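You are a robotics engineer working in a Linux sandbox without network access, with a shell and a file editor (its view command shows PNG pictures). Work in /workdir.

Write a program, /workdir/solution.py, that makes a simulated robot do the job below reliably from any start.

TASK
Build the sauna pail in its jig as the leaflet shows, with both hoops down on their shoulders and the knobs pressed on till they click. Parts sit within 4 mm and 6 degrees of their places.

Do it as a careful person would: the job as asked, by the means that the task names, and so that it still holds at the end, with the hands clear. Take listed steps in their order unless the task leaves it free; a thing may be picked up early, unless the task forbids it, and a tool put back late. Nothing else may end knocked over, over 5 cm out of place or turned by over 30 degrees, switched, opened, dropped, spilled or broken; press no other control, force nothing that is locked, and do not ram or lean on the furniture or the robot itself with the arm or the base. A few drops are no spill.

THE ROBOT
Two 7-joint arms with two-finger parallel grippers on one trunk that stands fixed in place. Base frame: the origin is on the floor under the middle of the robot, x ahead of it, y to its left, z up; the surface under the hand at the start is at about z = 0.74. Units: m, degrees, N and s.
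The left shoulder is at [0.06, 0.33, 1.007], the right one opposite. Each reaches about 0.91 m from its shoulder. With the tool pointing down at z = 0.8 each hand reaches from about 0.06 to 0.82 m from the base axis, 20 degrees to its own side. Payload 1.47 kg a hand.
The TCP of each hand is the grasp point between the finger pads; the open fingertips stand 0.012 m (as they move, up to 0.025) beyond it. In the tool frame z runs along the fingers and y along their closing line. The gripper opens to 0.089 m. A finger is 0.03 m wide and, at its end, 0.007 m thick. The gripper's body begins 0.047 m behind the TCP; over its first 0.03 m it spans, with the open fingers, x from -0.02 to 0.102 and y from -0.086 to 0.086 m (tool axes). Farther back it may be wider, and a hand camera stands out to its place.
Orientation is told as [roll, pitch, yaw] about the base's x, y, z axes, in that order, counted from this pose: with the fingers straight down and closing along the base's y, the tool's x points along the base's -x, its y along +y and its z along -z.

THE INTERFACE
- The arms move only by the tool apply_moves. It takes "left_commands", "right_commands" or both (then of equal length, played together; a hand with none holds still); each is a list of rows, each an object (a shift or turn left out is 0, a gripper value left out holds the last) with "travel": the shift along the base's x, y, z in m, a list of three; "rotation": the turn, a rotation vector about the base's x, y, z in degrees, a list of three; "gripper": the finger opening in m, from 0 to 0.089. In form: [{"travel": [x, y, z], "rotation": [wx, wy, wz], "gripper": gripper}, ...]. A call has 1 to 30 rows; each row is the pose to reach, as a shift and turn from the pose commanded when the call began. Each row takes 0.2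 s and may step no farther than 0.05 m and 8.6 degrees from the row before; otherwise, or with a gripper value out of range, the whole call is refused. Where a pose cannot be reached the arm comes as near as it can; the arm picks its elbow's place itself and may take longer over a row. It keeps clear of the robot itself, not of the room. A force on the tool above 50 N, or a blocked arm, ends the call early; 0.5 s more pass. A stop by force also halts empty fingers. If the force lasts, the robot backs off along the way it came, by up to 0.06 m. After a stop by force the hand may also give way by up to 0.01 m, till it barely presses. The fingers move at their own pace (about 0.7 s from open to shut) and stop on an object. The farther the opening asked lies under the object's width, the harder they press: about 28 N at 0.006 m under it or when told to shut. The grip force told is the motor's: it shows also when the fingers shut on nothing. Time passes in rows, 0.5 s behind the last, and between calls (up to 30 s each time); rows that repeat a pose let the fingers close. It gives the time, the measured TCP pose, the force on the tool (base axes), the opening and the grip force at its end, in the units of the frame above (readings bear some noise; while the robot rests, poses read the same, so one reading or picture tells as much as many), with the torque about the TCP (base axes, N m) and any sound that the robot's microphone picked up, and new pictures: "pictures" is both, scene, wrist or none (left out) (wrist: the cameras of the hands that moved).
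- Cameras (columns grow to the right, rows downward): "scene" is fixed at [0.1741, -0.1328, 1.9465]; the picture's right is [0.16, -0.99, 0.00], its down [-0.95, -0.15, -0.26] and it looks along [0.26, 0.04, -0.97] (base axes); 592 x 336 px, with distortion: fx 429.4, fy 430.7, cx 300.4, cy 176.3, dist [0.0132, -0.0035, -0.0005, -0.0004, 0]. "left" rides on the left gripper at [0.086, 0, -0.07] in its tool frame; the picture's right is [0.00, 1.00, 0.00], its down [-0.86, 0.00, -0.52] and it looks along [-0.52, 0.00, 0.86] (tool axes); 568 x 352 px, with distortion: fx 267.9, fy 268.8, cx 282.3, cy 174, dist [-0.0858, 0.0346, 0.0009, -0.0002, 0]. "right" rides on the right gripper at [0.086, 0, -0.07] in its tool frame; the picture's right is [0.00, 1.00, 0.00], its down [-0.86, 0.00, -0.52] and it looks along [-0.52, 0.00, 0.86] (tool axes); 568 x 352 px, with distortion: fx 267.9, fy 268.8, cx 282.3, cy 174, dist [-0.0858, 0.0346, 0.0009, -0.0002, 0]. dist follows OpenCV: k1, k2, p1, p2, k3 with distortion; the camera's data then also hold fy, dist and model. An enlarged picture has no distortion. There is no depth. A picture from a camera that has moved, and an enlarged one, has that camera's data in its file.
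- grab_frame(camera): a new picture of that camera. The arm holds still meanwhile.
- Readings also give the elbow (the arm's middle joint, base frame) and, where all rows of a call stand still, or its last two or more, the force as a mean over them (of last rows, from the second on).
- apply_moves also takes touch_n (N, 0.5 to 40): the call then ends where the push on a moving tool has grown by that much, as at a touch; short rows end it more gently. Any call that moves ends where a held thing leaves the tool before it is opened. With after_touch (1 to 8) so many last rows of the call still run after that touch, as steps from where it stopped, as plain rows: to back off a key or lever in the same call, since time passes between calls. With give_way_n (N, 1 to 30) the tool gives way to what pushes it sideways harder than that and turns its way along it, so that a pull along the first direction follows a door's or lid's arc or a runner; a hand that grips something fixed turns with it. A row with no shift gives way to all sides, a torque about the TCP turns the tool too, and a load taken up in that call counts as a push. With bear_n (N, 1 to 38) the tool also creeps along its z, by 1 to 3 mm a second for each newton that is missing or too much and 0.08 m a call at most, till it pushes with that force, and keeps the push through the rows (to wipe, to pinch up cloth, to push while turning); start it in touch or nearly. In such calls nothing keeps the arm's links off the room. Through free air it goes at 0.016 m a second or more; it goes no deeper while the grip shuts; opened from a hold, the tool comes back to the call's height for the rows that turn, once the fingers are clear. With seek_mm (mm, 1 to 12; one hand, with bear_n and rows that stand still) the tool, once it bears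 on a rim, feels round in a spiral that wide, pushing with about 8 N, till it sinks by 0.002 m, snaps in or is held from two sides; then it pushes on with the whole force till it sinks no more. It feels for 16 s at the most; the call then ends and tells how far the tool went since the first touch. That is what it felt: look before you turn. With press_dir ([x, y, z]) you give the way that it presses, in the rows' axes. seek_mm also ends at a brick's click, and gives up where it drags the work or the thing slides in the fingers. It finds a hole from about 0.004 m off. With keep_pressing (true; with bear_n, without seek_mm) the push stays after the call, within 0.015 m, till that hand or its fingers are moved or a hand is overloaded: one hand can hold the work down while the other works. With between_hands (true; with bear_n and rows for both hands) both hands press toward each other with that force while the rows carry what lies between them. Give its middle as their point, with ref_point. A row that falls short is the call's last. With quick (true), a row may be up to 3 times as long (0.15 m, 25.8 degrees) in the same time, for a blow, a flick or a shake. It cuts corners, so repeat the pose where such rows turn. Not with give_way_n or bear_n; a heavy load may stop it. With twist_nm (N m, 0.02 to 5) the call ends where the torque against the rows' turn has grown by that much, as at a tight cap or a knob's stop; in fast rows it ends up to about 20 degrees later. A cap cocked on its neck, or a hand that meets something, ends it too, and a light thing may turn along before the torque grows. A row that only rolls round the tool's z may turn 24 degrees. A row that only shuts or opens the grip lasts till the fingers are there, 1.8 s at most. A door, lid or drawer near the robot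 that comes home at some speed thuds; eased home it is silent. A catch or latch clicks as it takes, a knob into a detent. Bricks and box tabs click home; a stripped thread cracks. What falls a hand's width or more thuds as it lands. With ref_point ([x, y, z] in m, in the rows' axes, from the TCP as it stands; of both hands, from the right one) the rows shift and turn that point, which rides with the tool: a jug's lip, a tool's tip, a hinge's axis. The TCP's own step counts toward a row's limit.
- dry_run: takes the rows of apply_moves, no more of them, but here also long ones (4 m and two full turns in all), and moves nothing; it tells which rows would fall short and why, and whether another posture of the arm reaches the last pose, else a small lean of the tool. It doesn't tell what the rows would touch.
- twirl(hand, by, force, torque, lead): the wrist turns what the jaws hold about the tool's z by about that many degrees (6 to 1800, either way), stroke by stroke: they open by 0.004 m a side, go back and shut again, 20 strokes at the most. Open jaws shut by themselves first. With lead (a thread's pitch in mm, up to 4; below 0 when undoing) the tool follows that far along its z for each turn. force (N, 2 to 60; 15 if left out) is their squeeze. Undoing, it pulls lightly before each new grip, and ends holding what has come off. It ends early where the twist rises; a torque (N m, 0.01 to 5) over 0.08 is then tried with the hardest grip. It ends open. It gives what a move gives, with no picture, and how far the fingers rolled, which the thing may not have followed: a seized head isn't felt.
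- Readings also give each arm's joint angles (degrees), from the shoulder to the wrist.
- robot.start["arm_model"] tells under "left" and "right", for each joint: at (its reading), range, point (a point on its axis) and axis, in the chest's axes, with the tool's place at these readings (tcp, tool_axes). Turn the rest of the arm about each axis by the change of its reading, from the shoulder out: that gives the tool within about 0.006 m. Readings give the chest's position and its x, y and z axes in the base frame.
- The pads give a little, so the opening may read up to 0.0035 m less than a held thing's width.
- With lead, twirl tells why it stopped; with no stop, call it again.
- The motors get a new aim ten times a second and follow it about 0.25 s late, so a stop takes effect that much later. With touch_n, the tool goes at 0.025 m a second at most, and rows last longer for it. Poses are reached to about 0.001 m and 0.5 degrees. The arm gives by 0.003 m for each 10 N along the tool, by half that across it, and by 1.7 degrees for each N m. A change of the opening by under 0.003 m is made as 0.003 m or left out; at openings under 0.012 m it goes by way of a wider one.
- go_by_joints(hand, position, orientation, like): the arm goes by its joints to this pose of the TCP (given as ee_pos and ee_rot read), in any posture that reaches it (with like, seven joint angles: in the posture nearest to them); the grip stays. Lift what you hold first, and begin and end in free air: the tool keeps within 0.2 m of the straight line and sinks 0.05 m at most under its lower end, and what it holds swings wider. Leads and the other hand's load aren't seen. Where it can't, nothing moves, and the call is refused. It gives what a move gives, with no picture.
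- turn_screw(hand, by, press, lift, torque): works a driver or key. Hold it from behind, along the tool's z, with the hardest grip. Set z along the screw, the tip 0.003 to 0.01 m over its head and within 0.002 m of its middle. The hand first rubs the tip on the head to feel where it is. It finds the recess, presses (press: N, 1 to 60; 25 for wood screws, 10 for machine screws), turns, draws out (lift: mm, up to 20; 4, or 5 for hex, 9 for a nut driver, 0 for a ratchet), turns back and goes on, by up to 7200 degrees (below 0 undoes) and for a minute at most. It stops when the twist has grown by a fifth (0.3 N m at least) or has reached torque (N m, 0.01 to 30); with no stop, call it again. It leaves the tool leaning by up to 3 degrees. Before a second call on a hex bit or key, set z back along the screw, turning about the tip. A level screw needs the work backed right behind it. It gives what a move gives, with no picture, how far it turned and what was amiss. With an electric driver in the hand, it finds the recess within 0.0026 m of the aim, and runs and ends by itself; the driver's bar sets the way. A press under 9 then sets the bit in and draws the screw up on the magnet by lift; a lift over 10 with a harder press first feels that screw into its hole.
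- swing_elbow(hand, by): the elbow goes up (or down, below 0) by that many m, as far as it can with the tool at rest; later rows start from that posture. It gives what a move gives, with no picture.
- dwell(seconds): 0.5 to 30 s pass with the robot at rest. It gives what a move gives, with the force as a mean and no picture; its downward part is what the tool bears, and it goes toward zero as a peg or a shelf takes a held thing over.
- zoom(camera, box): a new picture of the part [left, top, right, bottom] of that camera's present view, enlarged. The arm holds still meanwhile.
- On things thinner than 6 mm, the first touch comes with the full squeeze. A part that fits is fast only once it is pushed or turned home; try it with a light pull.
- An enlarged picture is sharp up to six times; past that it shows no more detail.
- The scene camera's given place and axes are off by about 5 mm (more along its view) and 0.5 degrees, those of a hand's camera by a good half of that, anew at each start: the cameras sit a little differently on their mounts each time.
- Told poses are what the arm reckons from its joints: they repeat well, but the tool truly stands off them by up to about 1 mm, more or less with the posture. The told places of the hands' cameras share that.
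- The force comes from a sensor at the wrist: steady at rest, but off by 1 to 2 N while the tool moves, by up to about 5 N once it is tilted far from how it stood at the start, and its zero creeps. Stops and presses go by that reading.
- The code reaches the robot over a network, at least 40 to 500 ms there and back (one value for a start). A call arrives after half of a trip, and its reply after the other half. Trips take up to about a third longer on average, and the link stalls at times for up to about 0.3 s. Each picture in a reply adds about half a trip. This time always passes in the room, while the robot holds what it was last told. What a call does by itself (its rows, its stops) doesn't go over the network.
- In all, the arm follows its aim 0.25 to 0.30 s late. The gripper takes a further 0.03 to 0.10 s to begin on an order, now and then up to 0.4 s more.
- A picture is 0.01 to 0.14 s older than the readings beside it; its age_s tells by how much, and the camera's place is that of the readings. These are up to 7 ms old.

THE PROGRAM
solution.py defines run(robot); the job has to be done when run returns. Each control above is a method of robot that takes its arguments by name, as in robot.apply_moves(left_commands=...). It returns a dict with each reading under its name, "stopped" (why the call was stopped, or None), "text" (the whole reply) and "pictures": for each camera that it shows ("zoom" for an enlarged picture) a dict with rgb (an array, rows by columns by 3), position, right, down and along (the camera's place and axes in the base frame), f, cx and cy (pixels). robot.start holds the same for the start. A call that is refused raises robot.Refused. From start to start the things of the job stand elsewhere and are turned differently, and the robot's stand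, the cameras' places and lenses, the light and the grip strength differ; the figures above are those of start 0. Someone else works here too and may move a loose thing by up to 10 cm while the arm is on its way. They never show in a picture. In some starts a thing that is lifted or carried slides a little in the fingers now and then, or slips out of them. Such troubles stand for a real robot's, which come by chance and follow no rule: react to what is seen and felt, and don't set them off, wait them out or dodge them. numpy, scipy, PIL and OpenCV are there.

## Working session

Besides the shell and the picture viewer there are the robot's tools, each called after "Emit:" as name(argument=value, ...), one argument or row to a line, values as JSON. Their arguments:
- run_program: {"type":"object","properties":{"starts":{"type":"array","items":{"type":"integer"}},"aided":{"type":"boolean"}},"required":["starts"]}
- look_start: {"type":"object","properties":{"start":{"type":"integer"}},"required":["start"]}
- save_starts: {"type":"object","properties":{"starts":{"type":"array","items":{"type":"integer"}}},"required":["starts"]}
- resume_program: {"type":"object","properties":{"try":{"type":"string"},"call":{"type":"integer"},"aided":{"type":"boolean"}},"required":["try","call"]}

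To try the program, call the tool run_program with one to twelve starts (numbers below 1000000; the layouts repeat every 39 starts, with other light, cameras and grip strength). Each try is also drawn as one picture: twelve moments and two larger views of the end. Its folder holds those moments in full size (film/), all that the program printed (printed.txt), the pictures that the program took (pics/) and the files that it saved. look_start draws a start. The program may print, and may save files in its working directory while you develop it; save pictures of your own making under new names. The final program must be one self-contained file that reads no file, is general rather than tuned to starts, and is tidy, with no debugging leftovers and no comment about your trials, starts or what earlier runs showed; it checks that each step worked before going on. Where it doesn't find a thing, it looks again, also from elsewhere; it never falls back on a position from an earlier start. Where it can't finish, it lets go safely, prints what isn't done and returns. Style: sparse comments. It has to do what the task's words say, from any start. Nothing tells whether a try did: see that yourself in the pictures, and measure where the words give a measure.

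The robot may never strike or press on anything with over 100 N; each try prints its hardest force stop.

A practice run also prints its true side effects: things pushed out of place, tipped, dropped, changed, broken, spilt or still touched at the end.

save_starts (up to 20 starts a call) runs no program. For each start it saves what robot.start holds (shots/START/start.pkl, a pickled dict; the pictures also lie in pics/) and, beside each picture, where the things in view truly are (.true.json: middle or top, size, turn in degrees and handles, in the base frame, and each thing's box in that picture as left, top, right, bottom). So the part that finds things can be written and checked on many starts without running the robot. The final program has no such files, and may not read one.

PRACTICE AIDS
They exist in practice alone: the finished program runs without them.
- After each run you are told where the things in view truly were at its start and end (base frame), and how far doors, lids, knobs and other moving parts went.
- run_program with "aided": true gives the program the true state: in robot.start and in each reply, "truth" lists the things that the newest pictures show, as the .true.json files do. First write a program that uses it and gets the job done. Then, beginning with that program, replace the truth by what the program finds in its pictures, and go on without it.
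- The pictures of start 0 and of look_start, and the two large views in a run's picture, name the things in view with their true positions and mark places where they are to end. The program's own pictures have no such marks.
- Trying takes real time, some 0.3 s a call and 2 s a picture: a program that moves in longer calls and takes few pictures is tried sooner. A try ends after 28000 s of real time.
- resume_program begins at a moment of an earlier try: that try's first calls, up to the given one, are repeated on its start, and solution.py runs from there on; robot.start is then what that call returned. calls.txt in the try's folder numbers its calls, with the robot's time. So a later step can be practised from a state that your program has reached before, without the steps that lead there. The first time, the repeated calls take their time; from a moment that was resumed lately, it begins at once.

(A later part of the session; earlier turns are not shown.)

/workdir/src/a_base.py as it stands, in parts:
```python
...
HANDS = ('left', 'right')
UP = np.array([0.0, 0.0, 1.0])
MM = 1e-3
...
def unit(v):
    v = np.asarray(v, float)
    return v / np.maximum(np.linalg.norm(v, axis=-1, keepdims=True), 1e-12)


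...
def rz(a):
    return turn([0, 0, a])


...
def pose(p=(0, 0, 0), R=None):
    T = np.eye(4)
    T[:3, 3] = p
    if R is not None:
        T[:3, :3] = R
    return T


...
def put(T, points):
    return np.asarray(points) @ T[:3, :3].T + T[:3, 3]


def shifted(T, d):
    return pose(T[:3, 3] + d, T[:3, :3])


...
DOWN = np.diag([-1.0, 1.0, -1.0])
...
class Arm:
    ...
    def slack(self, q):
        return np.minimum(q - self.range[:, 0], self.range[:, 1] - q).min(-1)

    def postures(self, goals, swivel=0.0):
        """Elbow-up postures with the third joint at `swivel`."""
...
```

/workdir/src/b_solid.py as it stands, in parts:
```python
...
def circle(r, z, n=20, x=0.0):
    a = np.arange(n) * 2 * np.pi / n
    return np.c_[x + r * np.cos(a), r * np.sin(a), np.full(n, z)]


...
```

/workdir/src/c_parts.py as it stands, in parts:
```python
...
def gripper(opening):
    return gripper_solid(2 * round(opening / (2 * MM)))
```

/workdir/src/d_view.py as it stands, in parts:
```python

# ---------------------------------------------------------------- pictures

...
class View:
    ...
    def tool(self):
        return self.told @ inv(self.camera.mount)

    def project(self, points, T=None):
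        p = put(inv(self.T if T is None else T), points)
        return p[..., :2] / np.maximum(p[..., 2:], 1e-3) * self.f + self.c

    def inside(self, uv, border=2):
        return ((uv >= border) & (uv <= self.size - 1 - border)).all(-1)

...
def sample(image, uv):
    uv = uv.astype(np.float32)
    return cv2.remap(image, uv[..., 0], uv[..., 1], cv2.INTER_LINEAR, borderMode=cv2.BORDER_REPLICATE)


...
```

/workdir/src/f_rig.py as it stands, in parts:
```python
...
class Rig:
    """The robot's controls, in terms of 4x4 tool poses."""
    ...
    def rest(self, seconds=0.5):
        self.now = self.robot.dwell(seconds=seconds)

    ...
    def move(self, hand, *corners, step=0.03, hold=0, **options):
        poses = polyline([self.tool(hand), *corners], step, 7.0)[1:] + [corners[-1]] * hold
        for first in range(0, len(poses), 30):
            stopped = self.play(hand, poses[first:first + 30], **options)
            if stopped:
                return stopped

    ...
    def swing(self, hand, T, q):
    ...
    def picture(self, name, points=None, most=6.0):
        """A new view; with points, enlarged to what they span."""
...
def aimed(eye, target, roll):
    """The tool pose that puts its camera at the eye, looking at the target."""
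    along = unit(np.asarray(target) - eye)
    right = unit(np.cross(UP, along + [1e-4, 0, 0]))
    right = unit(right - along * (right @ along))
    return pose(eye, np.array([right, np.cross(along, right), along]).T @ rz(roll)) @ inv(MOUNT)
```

View /workdir/v/a.png

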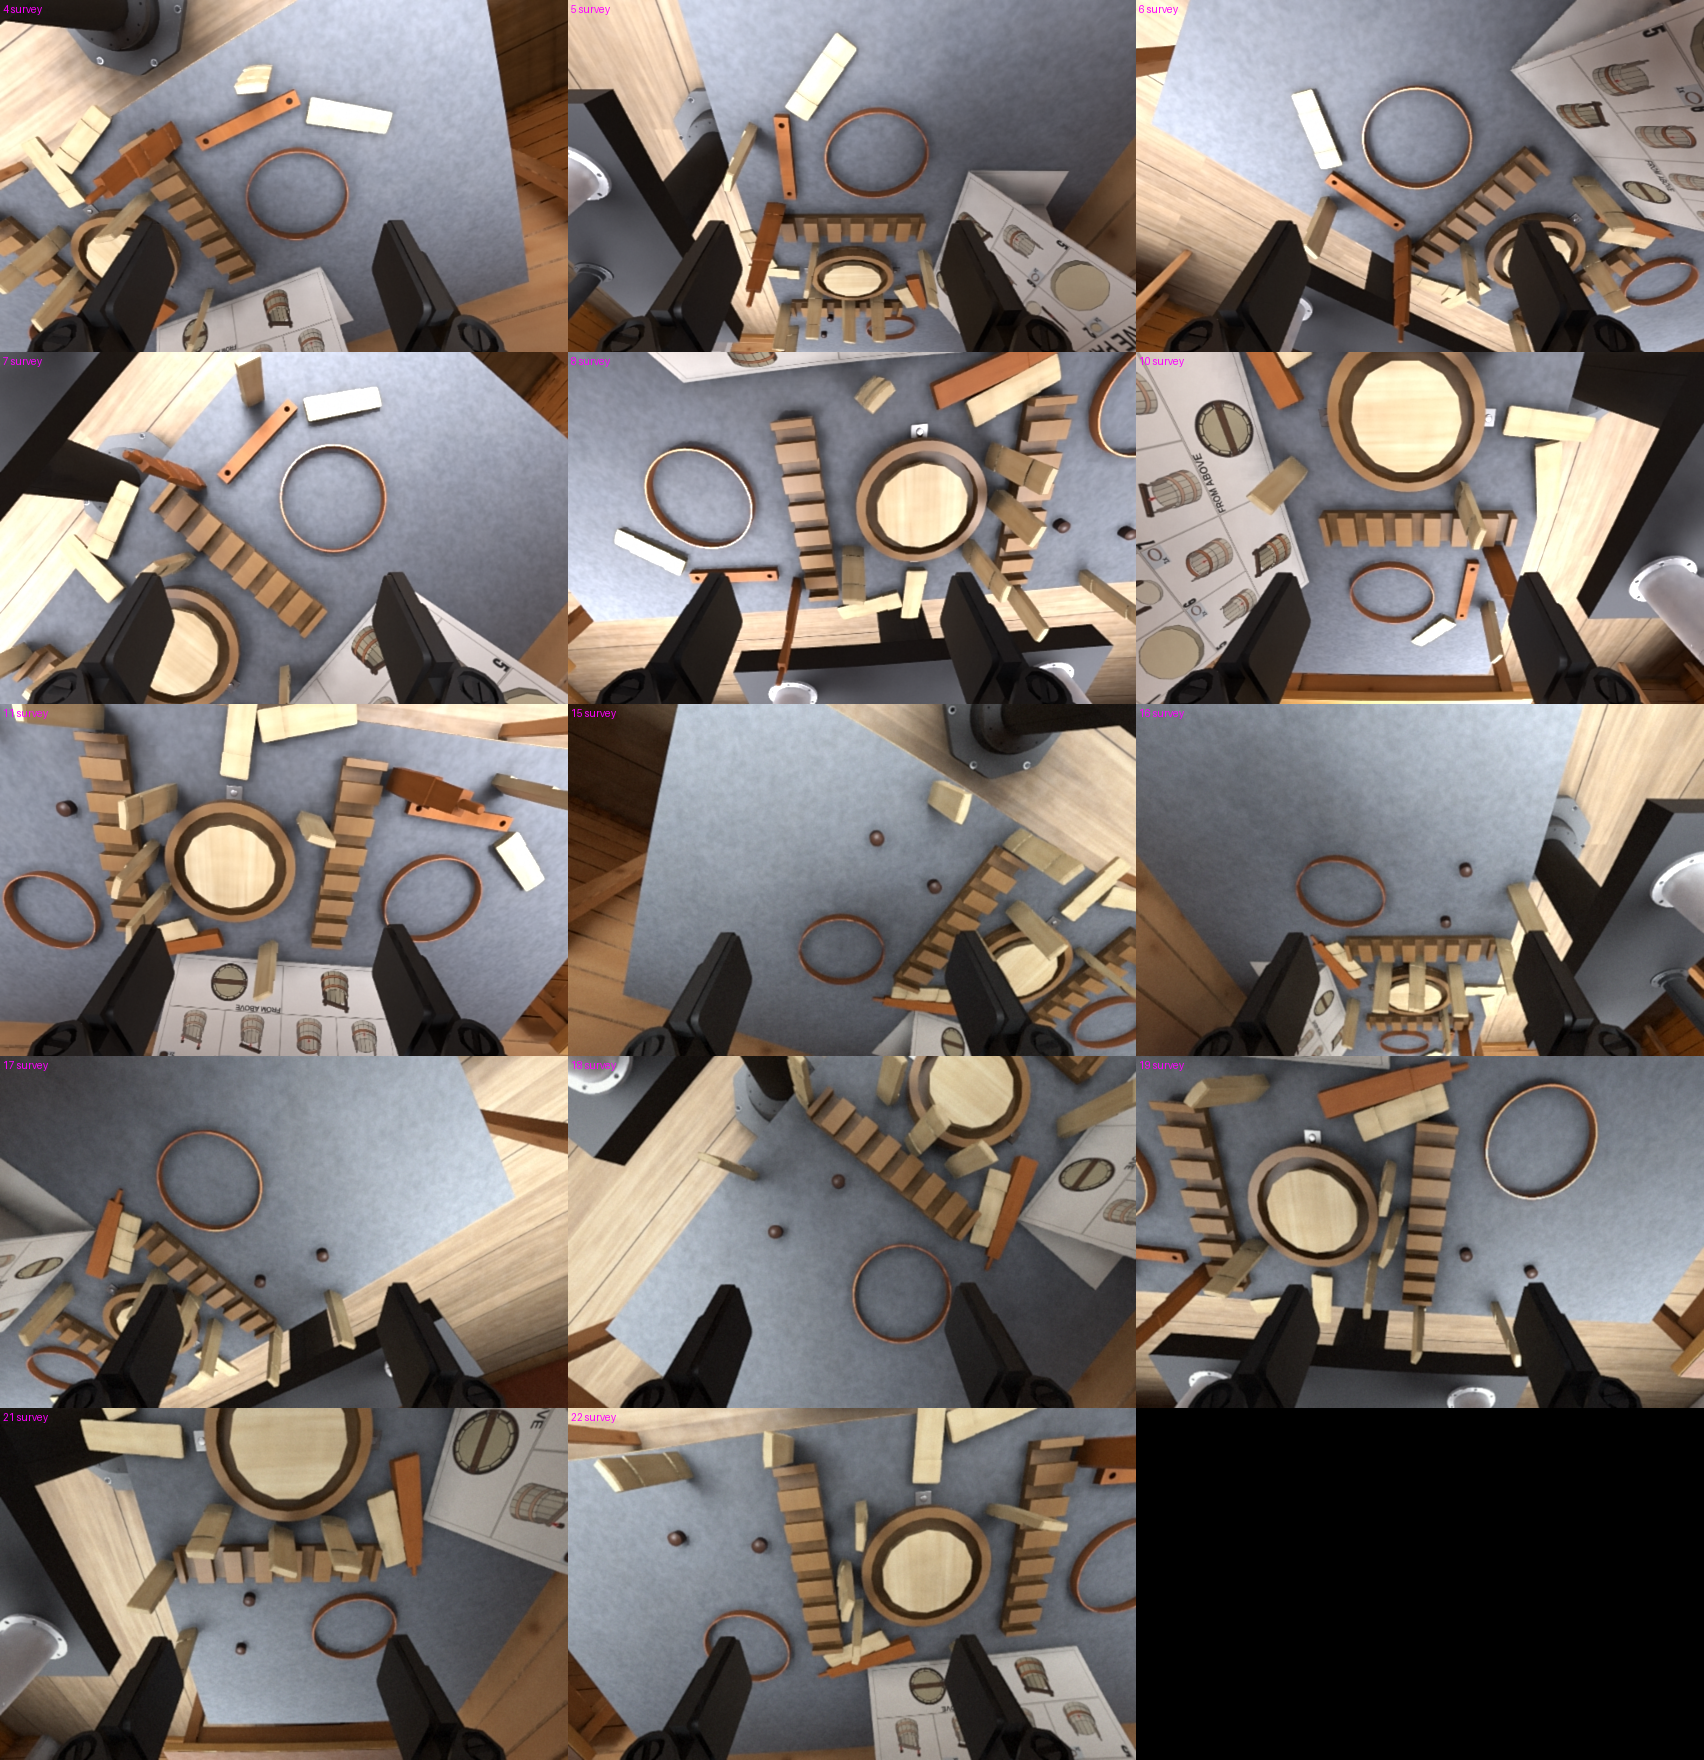

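```bash
cd /workdir && cat > exp.py <<'E'
import pickle,time
def spot_jig(views,table=0.74):
    xs,ys=np.arange(0.2,0.8,0.003),np.arange(-0.45,0.35,0.003)
    grid=np.stack([*np.meshgrid(xs,ys,indexing='ij'),np.full((len(xs),len(ys)),table+0.031)],-1)
    r=np.hypot(*np.mgrid[-35:36,-35:36])*3
    disc,groove,rim=((r>a)&(r<b) for a,b in ((50,66),(73,83),(89,99)))
    kernel=(0.7*disc/disc.sum()-groove/groove.sum()+0.3*rim/rim.sum()).astype(np.float32)
    total=0
    for v in views:
        uv=v.project(grid)
        total=total+cv2.filter2D(np.log(sample(v.rgb,uv)[...,0].astype(np.float32)+25),-1,kernel)*v.inside(uv,20)
    i,j=np.unravel_index(total.argmax(),total.shape)
    return grid[i,j,:2],total.max()/len(views)
SURVEY=(((-.30,.10,.38),(-.05,.12)),((-.26,.45,.38),(-.03,.38)),((-.08,.66,.38),(0,.36)),((.18,.48,.40),(0,.33)),((-.03,.30,.44),(0,.30)),((.19,.14,.40),(0,.14)),((.02,.0,.40),(.12,.15)),((-.14,-.06,.38),(-.06,.2)))
def run(robot):
    rig=Rig(robot);log=[]
    ov=rig.view
    def view(name,picture):
        log.append(dict(cam=name,pic=picture,st={k:v for k,v in rig.now.items() if k not in('pictures','truth','text')},tag=''))
        return ov(name,picture)
    rig.view=view
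    first={n:rig.view(n,p) for n,p in robot.start['pictures'].items()}
    for h in HANDS:
        T=rig.tool(h);rig.move(h,shifted(T,UP*(1.12-T[2,3])))
    def park(h):
        s=1 if h=='left' else -1
        T=pose([0.25,0.6*s,1.15],rz(-40*s)@DOWN);q,ok=rig.arm[h].postures(T);rig.swing(h,T,q[0])
    for h in HANDS: park(h)
    def look(h,eye,target):
        arm=rig.arm[h];sh=arm.point[0]
        opts=sorted(itertools.product((0,.04,.08,.12,.16,-.04,-.08,-.12),(0,20,-20,45,-45,80,-80,120,-120,180)),key=lambda o:abs(o[0])*1500+abs(o[1]))
        G=np.array([aimed(eye+p*unit((sh-eye)*[1,1,0]),target,r) for p,r in opts])
        q,ok=arm.postures(G)
        for T,qq,o,opt in zip(G,q,ok,opts):
            C=put(T,gripper(0.089).corners)
            if o and arm.slack(qq)>10 and C[:,2].min()>0.985 and np.linalg.norm((C-sh)[:,:2],axis=1).min()>0.14:
                s=rig.swing(h,T,qq)
                if s: print(h,opt,qq.round(),s)
                else: return True
        print('no view',h,eye)
    vs=[]
    for e in ([0.33,0.0,1.25],[0.5,0.12,1.22]):
        look('left',np.array(e),[0.5,-0.07,0.74]);vs.append(rig.picture('left'));log[-1]['tag']='over'
    J,sc=spot_jig(vs);print(J,sc)
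    J=np.r_[J,0.74]
    ring=np.r_[circle(105,0),circle(105,32)]*MM+J
    for h in HANDS:
        s=np.array([1,1 if h=='left' else -1,1])
        for k,(e,t) in enumerate(SURVEY):
            if look(h,J+s*e,J+s*[*t,0]):
                rig.rest();rig.picture(h);log[-1]['tag']='survey'
                if k in(0,5): rig.picture(h,ring);log[-1]['tag']='jig'
        for a in (-130,-40,50,140):
            d=rz(a*s[1])@[0.13,0,0.365]
            if look(h,J+d,J+[0,0,0.03]):
                rig.rest();rig.picture(h,ring);log[-1]['tag']='jig'
        park(h)
    pickle.dump(log,open('log.pkl','wb'))
E
cat src/a_base.py src/b_solid.py src/c_parts.py src/d_view.py src/f_rig.py exp.py > solution.py && python -c "import solution"; df -h /workdir | tail -1; du -sh runs/008_start16
```

```text
/dev/vda        252G  1.8G   80G   3% /
27M	runs/008_start16
```

Emit:
run_program(
  starts=[1,12,13,16,25,27,32,33,5,4],
)

```text
start 1: the program ran to its end; ended at 148 s after 86 calls; force stops 0; side effects: none; picture: runs/009_start1/film.png
truly, at the start (base frame, m): tall brown stave middle [0.43, -0.235, 0.839], turned -112.0 degrees; short pale stave middle [0.3, -0.377, 0.802], turned -128.0 degrees; short pale stave middle [0.653, -0.173, 0.802], turned 172.0 degrees; short pale stave middle [0.658, -0.076, 0.802], turned -3.0 degrees; short pale stave middle [0.588, -0.028, 0.802], turned -42.0 degrees; short pale stave middle [0.357, -0.464, 0.802], turned 88.0 degrees; short pale stave middle [0.432, -0.476, 0.802], turned -44.0 degrees; tall brown stave middle [0.5, -0.089, 0.784], turned 67.0 degrees; short pale stave middle [0.57, -0.047, 0.757], turned 24.0 degrees; short pale stave middle [0.663, 0.086, 0.802], turned -95.0 degrees; short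 pale stave middle [0.382, -0.02, 0.802], turned 154.0 degrees; short pale stave middle [0.377, 0.253, 0.802], turned -136.0 degrees; short pale stave middle [0.299, 0.124, 0.802], turned -146.0 degrees; short pale stave middle [0.301, -0.181, 0.802], turned -174.0 degrees; wide copper hoop middle [0.594, 0.254, 0.748], turned -14.0 degrees; narrow copper hoop middle [0.591, -0.466, 0.748], turned -105.0 degrees
truly, at the end (base frame, m): tall brown stave middle [0.43, -0.235, 0.839], turned -112.0 degrees; short pale stave middle [0.3, -0.377, 0.802], turned -128.0 degrees; short pale stave middle [0.653, -0.173, 0.802], turned 172.0 degrees; short pale stave middle [0.658, -0.076, 0.802], turned -3.0 degrees; short pale stave middle [0.588, -0.028, 0.802], turned -42.0 degrees; short pale stave middle [0.357, -0.464, 0.802], turned 88.0 degrees; short pale stave middle [0.432, -0.476, 0.802], turned -44.0 degrees; tall brown stave middle [0.5, -0.089, 0.784], turned 67.0 degrees; short pale stave middle [0.57, -0.047, 0.757], turned 24.0 degrees; short pale stave middle [0.663, 0.086, 0.802], turned -95.0 degrees; short pale stave middle [0.382, -0.02, 0.802], turned 154.0 degrees; short pale stave middle [0.377, 0.253, 0.802], turned -136.0 degrees; short pale stave middle [0.299, 0.124, 0.802], turned -146.0 degrees; short pale stave middle [0.301, -0.181, 0.802], turned -174.0 degrees; wide copper hoop middle [0.594, 0.254, 0.748], turned -14.0 degrees; narrow copper hoop middle [0.591, -0.466, 0.748], turned -105.0 degrees
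[ 0.479 -0.129] 0.7479274

start 12: the program ran to its end; ended at 180 s after 86 calls; force stops 0; side effects: none; picture: runs/009_start12/film.png
truly, at the start (base frame, m): tall brown stave middle [0.359, -0.366, 0.839], turned 16.0 degrees; short pale stave middle [0.34, -0.557, 0.802], turned -162.0 degrees; short pale stave middle [0.543, -0.066, 0.802], turned 155.0 degrees; short pale stave middle [0.327, -0.243, 0.802], turned 73.0 degrees; short pale stave middle [0.253, -0.168, 0.802], turned -49.0 degrees; short pale stave middle [0.613, -0.353, 0.802], turned 30.0 degrees; short pale stave middle [0.484, -0.355, 0.802], turned -81.0 degrees; tall brown stave middle [0.283, 0.177, 0.839], turned -165.0 degrees; short pale stave middle [0.617, -0.127, 0.802], turned 110.0 degrees; short pale stave middle [0.581, -0.167, 0.802], turned 84.0 degrees; short pale stave middle [0.25, -0.095, 0.802], turned -28.0 degrees; short pale stave middle [0.589, -0.011, 0.802], turned -70.0 degrees; short pale stave middle [0.298, -0.053, 0.749], turned -87.0 degrees; short pale stave middle [0.529, -0.006, 0.765], turned -93.0 degrees; wide copper hoop middle [0.543, 0.257, 0.748], turned -95.0 degrees; narrow copper hoop middle [0.544, -0.548, 0.748], turned 94.0 degrees
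truly, at the end (base frame, m): tall brown stave middle [0.359, -0.366, 0.839], turned 16.0 degrees; short pale stave middle [0.34, -0.557, 0.802], turned -162.0 degrees; short pale stave middle [0.543, -0.066, 0.802], turned 155.0 degrees; short pale stave middle [0.327, -0.243, 0.802], turned 73.0 degrees; short pale stave middle [0.253, -0.168, 0.802], turned -49.0 degrees; short pale stave middle [0.613, -0.353, 0.802], turned 30.0 degrees; short pale stave middle [0.484, -0.355, 0.802], turned -81.0 degrees; tall brown stave middle [0.283, 0.177, 0.839], turned -165.0 degrees; short pale stave middle [0.617, -0.127, 0.802], turned 110.0 degrees; short pale stave middle [0.581, -0.167, 0.802], turned 84.0 degrees; short pale stave middle [0.25, -0.095, 0.802], turned -28.0 degrees; short pale stave middle [0.589, -0.011, 0.802], turned -70.0 degrees; short pale stave middle [0.298, -0.053, 0.749], turned -87.0 degrees; short pale stave middle [0.529, -0.006, 0.765], turned -93.0 degrees; wide copper hoop middle [0.543, 0.257, 0.748], turned -95.0 degrees; narrow copper hoop middle [0.544, -0.548, 0.748], turned 94.0 degrees
[ 0.425 -0.126] 0.8121172

start 13: the program ran to its end; ended at 131 s after 86 calls; force stops 0; side effects: none; picture: runs/009_start13/film.png
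truly, at the start (base frame, m): tall brown stave middle [0.518, -0.492, 0.839], turned -167.0 degrees; short pale stave middle [0.449, -0.335, 0.802], turned -57.0 degrees; short pale stave middle [0.69, 0.001, 0.802], turned -12.0 degrees; short pale stave middle [0.381, -0.421, 0.802], turned 55.0 degrees; short pale stave middle [0.449, -0.42, 0.802], turned 144.0 degrees; short pale stave middle [0.572, -0.164, 0.779], turned -93.0 degrees; short pale stave middle [0.472, -0.535, 0.802], turned 162.0 degrees; tall brown stave middle [0.747, -0.035, 0.839], turned 40.0 degrees; short pale stave middle [0.435, -0.049, 0.802], turned 160.0 degrees; short pale stave middle [0.5, 0.254, 0.802], turned -8.0 degrees; short pale stave middle [0.428, 0.027, 0.802], turned -141.0 degrees; short pale stave middle [0.75, 0.047, 0.802], turned 4.0 degrees; short pale stave middle [0.421, -0.177, 0.802], turned -109.0 degrees; short pale stave middle [0.496, 0.019, 0.802], turned 98.0 degrees; wide copper hoop middle [0.74, 0.298, 0.748], turned 100.0 degrees; narrow copper hoop middle [0.731, -0.453, 0.748], turned 176.0 degrees
truly, at the end (base frame, m): tall brown stave middle [0.518, -0.492, 0.839], turned -167.0 degrees; short pale stave middle [0.449, -0.335, 0.802], turned -57.0 degrees; short pale stave middle [0.69, 0.001, 0.802], turned -12.0 degrees; short pale stave middle [0.381, -0.421, 0.802], turned 55.0 degrees; short pale stave middle [0.449, -0.42, 0.802], turned 144.0 degrees; short pale stave middle [0.572, -0.164, 0.779], turned -93.0 degrees; short pale stave middle [0.472, -0.535, 0.802], turned 162.0 degrees; tall brown stave middle [0.747, -0.035, 0.839], turned 40.0 degrees; short pale stave middle [0.435, -0.049, 0.802], turned 160.0 degrees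; short pale stave middle [0.5, 0.254, 0.802], turned -8.0 degrees; short pale stave middle [0.428, 0.027, 0.802], turned -141.0 degrees; short pale stave middle [0.75, 0.047, 0.802], turned 4.0 degrees; short pale stave middle [0.421, -0.177, 0.802], turned -109.0 degrees; short pale stave middle [0.496, 0.019, 0.802], turned 98.0 degrees; wide copper hoop middle [0.74, 0.298, 0.748], turned 100.0 degrees; narrow copper hoop middle [0.731, -0.453, 0.748], turned 176.0 degrees
[ 0.581 -0.084] 0.7578911

start 16: the program ran to its end; ended at 157 s after 86 calls; force stops 0; side effects: none; picture: runs/009_start16/film.png
truly, at the start (base frame, m): tall brown stave middle [0.765, -0.093, 0.745], turned 74.0 degrees; short pale stave middle [0.571, -0.107, 0.802], turned -111.0 degrees; short pale stave middle [0.483, -0.073, 0.802], turned 84.0 degrees; short pale stave middle [0.646, -0.093, 0.802], turned 80.0 degrees; short pale stave middle [0.388, -0.317, 0.802], turned 108.0 degrees; short pale stave middle [0.386, -0.162, 0.802], turned -103.0 degrees; short pale stave middle [0.367, 0.112, 0.749], turned -75.0 degrees; tall brown stave middle [0.429, 0.244, 0.839], turned 81.0 degrees; short pale stave middle [0.416, 0.408, 0.802], turned 157.0 degrees; short pale stave middle [0.386, 0.026, 0.749], turned -5.0 degrees; short pale stave middle [0.733, -0.106, 0.749], turned 114.0 degrees; short pale stave middle [0.747, 0.089, 0.802], turned 41.0 degrees; short pale stave middle [0.532, 0.496, 0.749], turned -127.0 degrees; short pale stave middle [0.497, 0.133, 0.802], turned -11.0 degrees; wide copper hoop middle [0.617, 0.366, 0.748], turned 91.0 degrees; narrow copper hoop middle [0.708, -0.307, 0.748], turned 80.0 degrees
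truly, at the end (base frame, m): tall brown stave middle [0.765, -0.093, 0.745], turned 74.0 degrees; short pale stave middle [0.571, -0.107, 0.802], turned -111.0 degrees; short pale stave middle [0.483, -0.073, 0.802], turned 84.0 degrees; short pale stave middle [0.646, -0.093, 0.802], turned 80.0 degrees; short pale stave middle [0.388, -0.317, 0.802], turned 108.0 degrees; short pale stave middle [0.386, -0.162, 0.802], turned -103.0 degrees; short pale stave middle [0.367, 0.112, 0.749], turned -75.0 degrees; tall brown stave middle [0.429, 0.244, 0.839], turned 81.0 degrees; short pale stave middle [0.416, 0.408, 0.802], turned 157.0 degrees; short pale stave middle [0.386, 0.026, 0.749], turned -5.0 degrees; short pale stave middle [0.733, -0.106, 0.749], turned 114.0 degrees; short pale stave middle [0.747, 0.089, 0.802], turned 41.0 degrees; short pale stave middle [0.532, 0.496, 0.749], turned -127.0 degrees; short pale stave middle [0.497, 0.133, 0.802], turned -11.0 degrees; wide copper hoop middle [0.617, 0.366, 0.748], turned 91.0 degrees; narrow copper hoop middle [0.708, -0.307, 0.748], turned 80.0 degrees
[0.572 0.021] 0.6933403

start 25: the program ran to its end; ended at 155 s after 86 calls; force stops 0; side effects: none; picture: runs/009_start25/film.png
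truly, at the start (base frame, m): tall brown stave middle [0.573, -0.227, 0.764], turned -67.0 degrees; short pale stave middle [0.446, -0.383, 0.802], turned -41.0 degrees; short pale stave middle [0.576, -0.363, 0.802], turned 52.0 degrees; short pale stave middle [0.58, -0.446, 0.802], turned 72.0 degrees; short pale stave middle [0.281, -0.429, 0.802], turned 41.0 degrees; short pale stave middle [0.641, -0.42, 0.802], turned 11.0 degrees; short pale stave middle [0.614, -0.172, 0.802], turned -139.0 degrees; tall brown stave middle [0.64, 0.159, 0.839], turned -136.0 degrees; short pale stave middle [0.279, 0.041, 0.802], turned 93.0 degrees; short pale stave middle [0.613, -0.02, 0.802], turned 1.0 degrees; short pale stave middle [0.366, -0.031, 0.802], turned -143.0 degrees; short pale stave middle [0.28, -0.168, 0.802], turned 74.0 degrees; short pale stave middle [0.347, 0.16, 0.802], turned -51.0 degrees; short pale stave middle [0.47, 0.137, 0.802], turned 124.0 degrees; wide copper hoop middle [0.484, 0.267, 0.748], turned 7.0 degrees; narrow copper hoop middle [0.43, -0.567, 0.748], turned 155.0 degrees
truly, at the end (base frame, m): tall brown stave middle [0.573, -0.227, 0.764], turned -67.0 degrees; short pale stave middle [0.446, -0.383, 0.802], turned -41.0 degrees; short pale stave middle [0.576, -0.363, 0.802], turned 52.0 degrees; short pale stave middle [0.58, -0.446, 0.802], turned 72.0 degrees; short pale stave middle [0.281, -0.429, 0.802], turned 41.0 degrees; short pale stave middle [0.641, -0.42, 0.802], turned 11.0 degrees; short pale stave middle [0.614, -0.172, 0.802], turned -139.0 degrees; tall brown stave middle [0.64, 0.159, 0.839], turned -136.0 degrees; short pale stave middle [0.279, 0.041, 0.802], turned 93.0 degrees; short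 pale stave middle [0.613, -0.02, 0.802], turned 1.0 degrees; short pale stave middle [0.366, -0.031, 0.802], turned -143.0 degrees; short pale stave middle [0.28, -0.168, 0.802], turned 74.0 degrees; short pale stave middle [0.347, 0.16, 0.802], turned -51.0 degrees; short pale stave middle [0.47, 0.137, 0.802], turned 124.0 degrees; wide copper hoop middle [0.484, 0.267, 0.748], turned 7.0 degrees; narrow copper hoop middle [0.43, -0.567, 0.748], turned 155.0 degrees
[ 0.479 -0.129] 0.84232205

start 27: the program ran to its end; ended at 168 s after 86 calls; force stops 0; side effects: none; picture: runs/009_start27/film.png
truly, at the start (base frame, m): tall brown stave middle [0.667, -0.32, 0.776], turned 131.0 degrees; short pale stave middle [0.411, -0.28, 0.802], turned 23.0 degrees; short pale stave middle [0.742, -0.34, 0.783], turned -170.0 degrees; short pale stave middle [0.702, -0.295, 0.802], turned -170.0 degrees; short pale stave middle [0.374, -0.218, 0.802], turned 20.0 degrees; short pale stave middle [0.424, -0.421, 0.802], turned -143.0 degrees; short pale stave middle [0.466, -0.069, 0.802], turned 169.0 degrees; tall brown stave middle [0.623, -0.075, 0.839], turned 129.0 degrees; short pale stave middle [0.528, -0.298, 0.802], turned -95.0 degrees; short pale stave middle [0.373, 0.195, 0.802], turned -100.0 degrees; short pale stave middle [0.376, 0.244, 0.802], turned -3.0 degrees; short pale stave middle [0.355, -0.114, 0.802], turned 91.0 degrees; short pale stave middle [0.372, 0.069, 0.802], turned 175.0 degrees; short pale stave middle [0.675, -0.138, 0.802], turned -43.0 degrees; wide copper hoop middle [0.576, 0.233, 0.748], turned 70.0 degrees; narrow copper hoop middle [0.475, -0.639, 0.748], turned -133.0 degrees
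truly, at the end (base frame, m): tall brown stave middle [0.667, -0.32, 0.776], turned 131.0 degrees; short pale stave middle [0.411, -0.28, 0.802], turned 23.0 degrees; short pale stave middle [0.742, -0.34, 0.783], turned -170.0 degrees; short pale stave middle [0.702, -0.295, 0.802], turned -170.0 degrees; short pale stave middle [0.374, -0.218, 0.802], turned 20.0 degrees; short pale stave middle [0.424, -0.421, 0.802], turned -143.0 degrees; short pale stave middle [0.466, -0.069, 0.802], turned 169.0 degrees; tall brown stave middle [0.623, -0.075, 0.839], turned 129.0 degrees; short pale stave middle [0.528, -0.298, 0.802], turned -95.0 degrees; short pale stave middle [0.373, 0.195, 0.802], turned -100.0 degrees; short pale stave middle [0.376, 0.244, 0.802], turned -3.0 degrees; short pale stave middle [0.355, -0.114, 0.802], turned 91.0 degrees; short pale stave middle [0.372, 0.069, 0.802], turned 175.0 degrees; short pale stave middle [0.675, -0.138, 0.802], turned -43.0 degrees; wide copper hoop middle [0.576, 0.233, 0.748], turned 70.0 degrees; narrow copper hoop middle [0.475, -0.639, 0.748], turned -133.0 degrees
[ 0.53  -0.177] 0.86438817

start 32: the program ran to its end; ended at 165 s after 86 calls; force stops 0; side effects: none; picture: runs/009_start32/film.png
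truly, at the start (base frame, m): tall brown stave middle [0.286, -0.348, 0.839], turned -89.0 degrees; short pale stave middle [0.607, -0.162, 0.802], turned 172.0 degrees; short pale stave middle [0.264, -0.432, 0.802], turned 53.0 degrees; short pale stave middle [0.563, -0.101, 0.802], turned -94.0 degrees; short pale stave middle [0.379, -0.235, 0.802], turned -168.0 degrees; short pale stave middle [0.465, -0.408, 0.761], turned 111.0 degrees; short pale stave middle [0.233, -0.14, 0.802], turned 154.0 degrees; tall brown stave middle [0.266, 0.19, 0.839], turned -167.0 degrees; short pale stave middle [0.594, -0.228, 0.802], turned 114.0 degrees; short pale stave middle [0.491, -0.045, 0.778], turned 30.0 degrees; short pale stave middle [0.264, -0.088, 0.802], turned 100.0 degrees; short pale stave middle [0.592, 0.045, 0.802], turned -1.0 degrees; short pale stave middle [0.227, 0.177, 0.802], turned 178.0 degrees; short pale stave middle [0.279, -0.235, 0.802], turned -150.0 degrees; wide copper hoop middle [0.491, 0.302, 0.748], turned 32.0 degrees; narrow copper hoop middle [0.494, -0.505, 0.748], turned -20.0 degrees
truly, at the end (base frame, m): tall brown stave middle [0.286, -0.348, 0.839], turned -89.0 degrees; short pale stave middle [0.607, -0.162, 0.802], turned 172.0 degrees; short pale stave middle [0.264, -0.432, 0.802], turned 53.0 degrees; short pale stave middle [0.563, -0.101, 0.802], turned -94.0 degrees; short pale stave middle [0.379, -0.235, 0.802], turned -168.0 degrees; short pale stave middle [0.465, -0.408, 0.761], turned 111.0 degrees; short pale stave middle [0.233, -0.14, 0.802], turned 154.0 degrees; tall brown stave middle [0.266, 0.19, 0.839], turned -167.0 degrees; short pale stave middle [0.594, -0.228, 0.802], turned 114.0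 degrees; short pale stave middle [0.491, -0.045, 0.778], turned 30.0 degrees; short pale stave middle [0.264, -0.088, 0.802], turned 100.0 degrees; short pale stave middle [0.592, 0.045, 0.802], turned -1.0 degrees; short pale stave middle [0.227, 0.177, 0.802], turned 178.0 degrees; short pale stave middle [0.279, -0.235, 0.802], turned -150.0 degrees; wide copper hoop middle [0.491, 0.302, 0.748], turned 32.0 degrees; narrow copper hoop middle [0.494, -0.505, 0.748], turned -20.0 degrees
[ 0.428 -0.132] 0.7551669

start 33: the program ran to its end; ended at 143 s after 86 calls; force stops 0; side effects: none; picture: runs/009_start33/film.png
truly, at the start (base frame, m): tall brown stave middle [0.599, -0.314, 0.839], turned -132.0 degrees; short pale stave middle [0.581, -0.132, 0.802], turned -55.0 degrees; short pale stave middle [0.298, -0.524, 0.802], turned 31.0 degrees; short pale stave middle [0.404, -0.198, 0.802], turned 67.0 degrees; short pale stave middle [0.548, -0.055, 0.802], turned 46.0 degrees; short pale stave middle [0.58, -0.379, 0.802], turned 20.0 degrees; short pale stave middle [0.507, -0.195, 0.802], turned -81.0 degrees; tall brown stave middle [0.679, 0.142, 0.756], turned -55.0 degrees; short pale stave middle [0.638, 0.203, 0.749], turned -108.0 degrees; short pale stave middle [0.604, 0.221, 0.802], turned -70.0 degrees; short pale stave middle [0.318, -0.032, 0.802], turned 39.0 degrees; short pale stave middle [0.293, -0.195, 0.802], turned -112.0 degrees; short pale stave middle [0.23, -0.019, 0.802], turned 174.0 degrees; short pale stave middle [0.349, 0.185, 0.802], turned -5.0 degrees; wide copper hoop middle [0.477, 0.28, 0.748], turned -91.0 degrees; narrow copper hoop middle [0.558, -0.497, 0.748], turned 179.0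 degrees
truly, at the end (base frame, m): tall brown stave middle [0.599, -0.314, 0.839], turned -132.0 degrees; short pale stave middle [0.581, -0.132, 0.802], turned -55.0 degrees; short pale stave middle [0.298, -0.524, 0.802], turned 31.0 degrees; short pale stave middle [0.404, -0.198, 0.802], turned 67.0 degrees; short pale stave middle [0.548, -0.055, 0.802], turned 46.0 degrees; short pale stave middle [0.58, -0.379, 0.802], turned 20.0 degrees; short pale stave middle [0.507, -0.195, 0.802], turned -81.0 degrees; tall brown stave middle [0.679, 0.142, 0.756], turned -55.0 degrees; short pale stave middle [0.638, 0.203, 0.749], turned -108.0 degrees; short pale stave middle [0.604, 0.221, 0.802], turned -70.0 degrees; short pale stave middle [0.318, -0.032, 0.802], turned 39.0 degrees; short pale stave middle [0.293, -0.195, 0.802], turned -112.0 degrees; short pale stave middle [0.23, -0.019, 0.802], turned 174.0 degrees; short pale stave middle [0.349, 0.185, 0.802], turned -5.0 degrees; wide copper hoop middle [0.477, 0.28, 0.748], turned -91.0 degrees; narrow copper hoop middle [0.558, -0.497, 0.748], turned 179.0 degrees
[ 0.431 -0.081] 0.8178589

start 5: the program ran to its end; ended at 178 s after 86 calls; force stops 0; side effects: none; picture: runs/009_start5/film.png
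truly, at the start (base frame, m): tall brown stave middle [0.54, -0.016, 0.839], turned 85.0 degrees; short pale stave middle [0.547, -0.203, 0.802], turned -168.0 degrees; short pale stave middle [0.495, -0.275, 0.777], turned -130.0 degrees; short pale stave middle [0.602, -0.387, 0.802], turned -92.0 degrees; short pale stave middle [0.262, -0.456, 0.802], turned -151.0 degrees; short pale stave middle [0.366, -0.201, 0.802], turned 133.0 degrees; short pale stave middle [0.344, -0.382, 0.802], turned 2.0 degrees; tall brown stave middle [0.285, 0.166, 0.839], turned -93.0 degrees; short pale stave middle [0.24, 0.171, 0.802], turned 3.0 degrees; short pale stave middle [0.262, -0.125, 0.802], turned 75.0 degrees; short pale stave middle [0.271, -0.019, 0.802], turned 166.0 degrees; short pale stave middle [0.574, -0.107, 0.802], turned 5.0 degrees; short pale stave middle [0.524, 0.032, 0.802], turned 138.0 degrees; short pale stave middle [0.437, 0.177, 0.802], turned -107.0 degrees; wide copper hoop middle [0.41, 0.323, 0.748], turned 85.0 degrees; narrow copper hoop middle [0.47, -0.415, 0.748], turned -90.0 degrees
truly, at the end (base frame, m): tall brown stave middle [0.54, -0.016, 0.839], turned 85.0 degrees; short pale stave middle [0.547, -0.203, 0.802], turned -168.0 degrees; short pale stave middle [0.495, -0.275, 0.777], turned -130.0 degrees; short pale stave middle [0.602, -0.387, 0.802], turned -92.0 degrees; short pale stave middle [0.262, -0.456, 0.802], turned -151.0 degrees; short pale stave middle [0.366, -0.201, 0.802], turned 133.0 degrees; short pale stave middle [0.344, -0.382, 0.802], turned 2.0 degrees; tall brown stave middle [0.285, 0.166, 0.839], turned -93.0 degrees; short pale stave middle [0.24, 0.171, 0.802], turned 3.0 degrees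; short pale stave middle [0.262, -0.125, 0.802], turned 75.0 degrees; short pale stave middle [0.271, -0.019, 0.802], turned 166.0 degrees; short pale stave middle [0.574, -0.107, 0.802], turned 5.0 degrees; short pale stave middle [0.524, 0.032, 0.802], turned 138.0 degrees; short pale stave middle [0.437, 0.177, 0.802], turned -107.0 degrees; wide copper hoop middle [0.41, 0.323, 0.748], turned 85.0 degrees; narrow copper hoop middle [0.47, -0.415, 0.748], turned -90.0 degrees
[ 0.431 -0.081] 0.88114095

start 4: the program ran to its end; ended at 168 s after 86 calls; force stops 0; side effects: none; picture: runs/009_start4/film.png
truly, at the start (base frame, m): tall brown stave middle [0.445, -0.147, 0.839], turned -137.0 degrees; short pale stave middle [0.56, -0.151, 0.802], turned -83.0 degrees; short pale stave middle [0.643, -0.161, 0.802], turned -67.0 degrees; short pale stave middle [0.465, -0.4, 0.802], turned 179.0 degrees; short pale stave middle [0.478, -0.348, 0.802], turned 68.0 degrees; short pale stave middle [0.393, -0.455, 0.802], turned 83.0 degrees; short pale stave middle [0.453, -0.009, 0.802], turned 124.0 degrees; tall brown stave middle [0.624, 0.2, 0.839], turned -139.0 degrees; short pale stave middle [0.752, -0.003, 0.802], turned 122.0 degrees; short pale stave middle [0.498, 0.386, 0.802], turned 43.0 degrees; short pale stave middle [0.711, -0.098, 0.802], turned 70.0 degrees; short pale stave middle [0.46, 0.164, 0.802], turned 154.0 degrees; short pale stave middle [0.412, 0.321, 0.802], turned -10.0 degrees; short pale stave middle [0.392, -0.089, 0.802], turned -86.0 degrees; wide copper hoop middle [0.69, 0.343, 0.748], turned 168.0 degrees; narrow copper hoop middle [0.709, -0.364, 0.748], turned 166.0 degrees
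truly, at the end (base frame, m): tall brown stave middle [0.445, -0.147, 0.839], turned -137.0 degrees; short pale stave middle [0.56, -0.151, 0.802], turned -83.0 degrees; short pale stave middle [0.643, -0.161, 0.802], turned -67.0 degrees; short pale stave middle [0.465, -0.4, 0.802], turned 179.0 degrees; short pale stave middle [0.478, -0.348, 0.802], turned 68.0 degrees; short pale stave middle [0.393, -0.455, 0.802], turned 83.0 degrees; short pale stave middle [0.453, -0.009, 0.802], turned 124.0 degrees; tall brown stave middle [0.624, 0.2, 0.839], turned -139.0 degrees; short pale stave middle [0.752, -0.003, 0.802], turned 122.0 degrees; short pale stave middle [0.498, 0.386, 0.802], turned 43.0 degrees; short pale stave middle [0.711, -0.098, 0.802], turned 70.0 degrees; short pale stave middle [0.46, 0.164, 0.802], turned 154.0 degrees; short pale stave middle [0.412, 0.321, 0.802], turned -10.0 degrees; short pale stave middle [0.392, -0.089, 0.802], turned -86.0 degrees; wide copper hoop middle [0.69, 0.343, 0.748], turned 168.0 degrees; narrow copper hoop middle [0.709, -0.364, 0.748], turned 166.0 degrees
[ 0.581 -0.03 ] 0.84326345
```

```bash
cd /workdir; ls runs
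```

```text
002_start1
004_start3
005_start3
006_start3
007_start3
008_start1
008_start16
008_start27
008_start5
009_start1
009_start12
009_start13
009_start16
009_start25
009_start27
009_start32
009_start33
009_start4
009_start5
```

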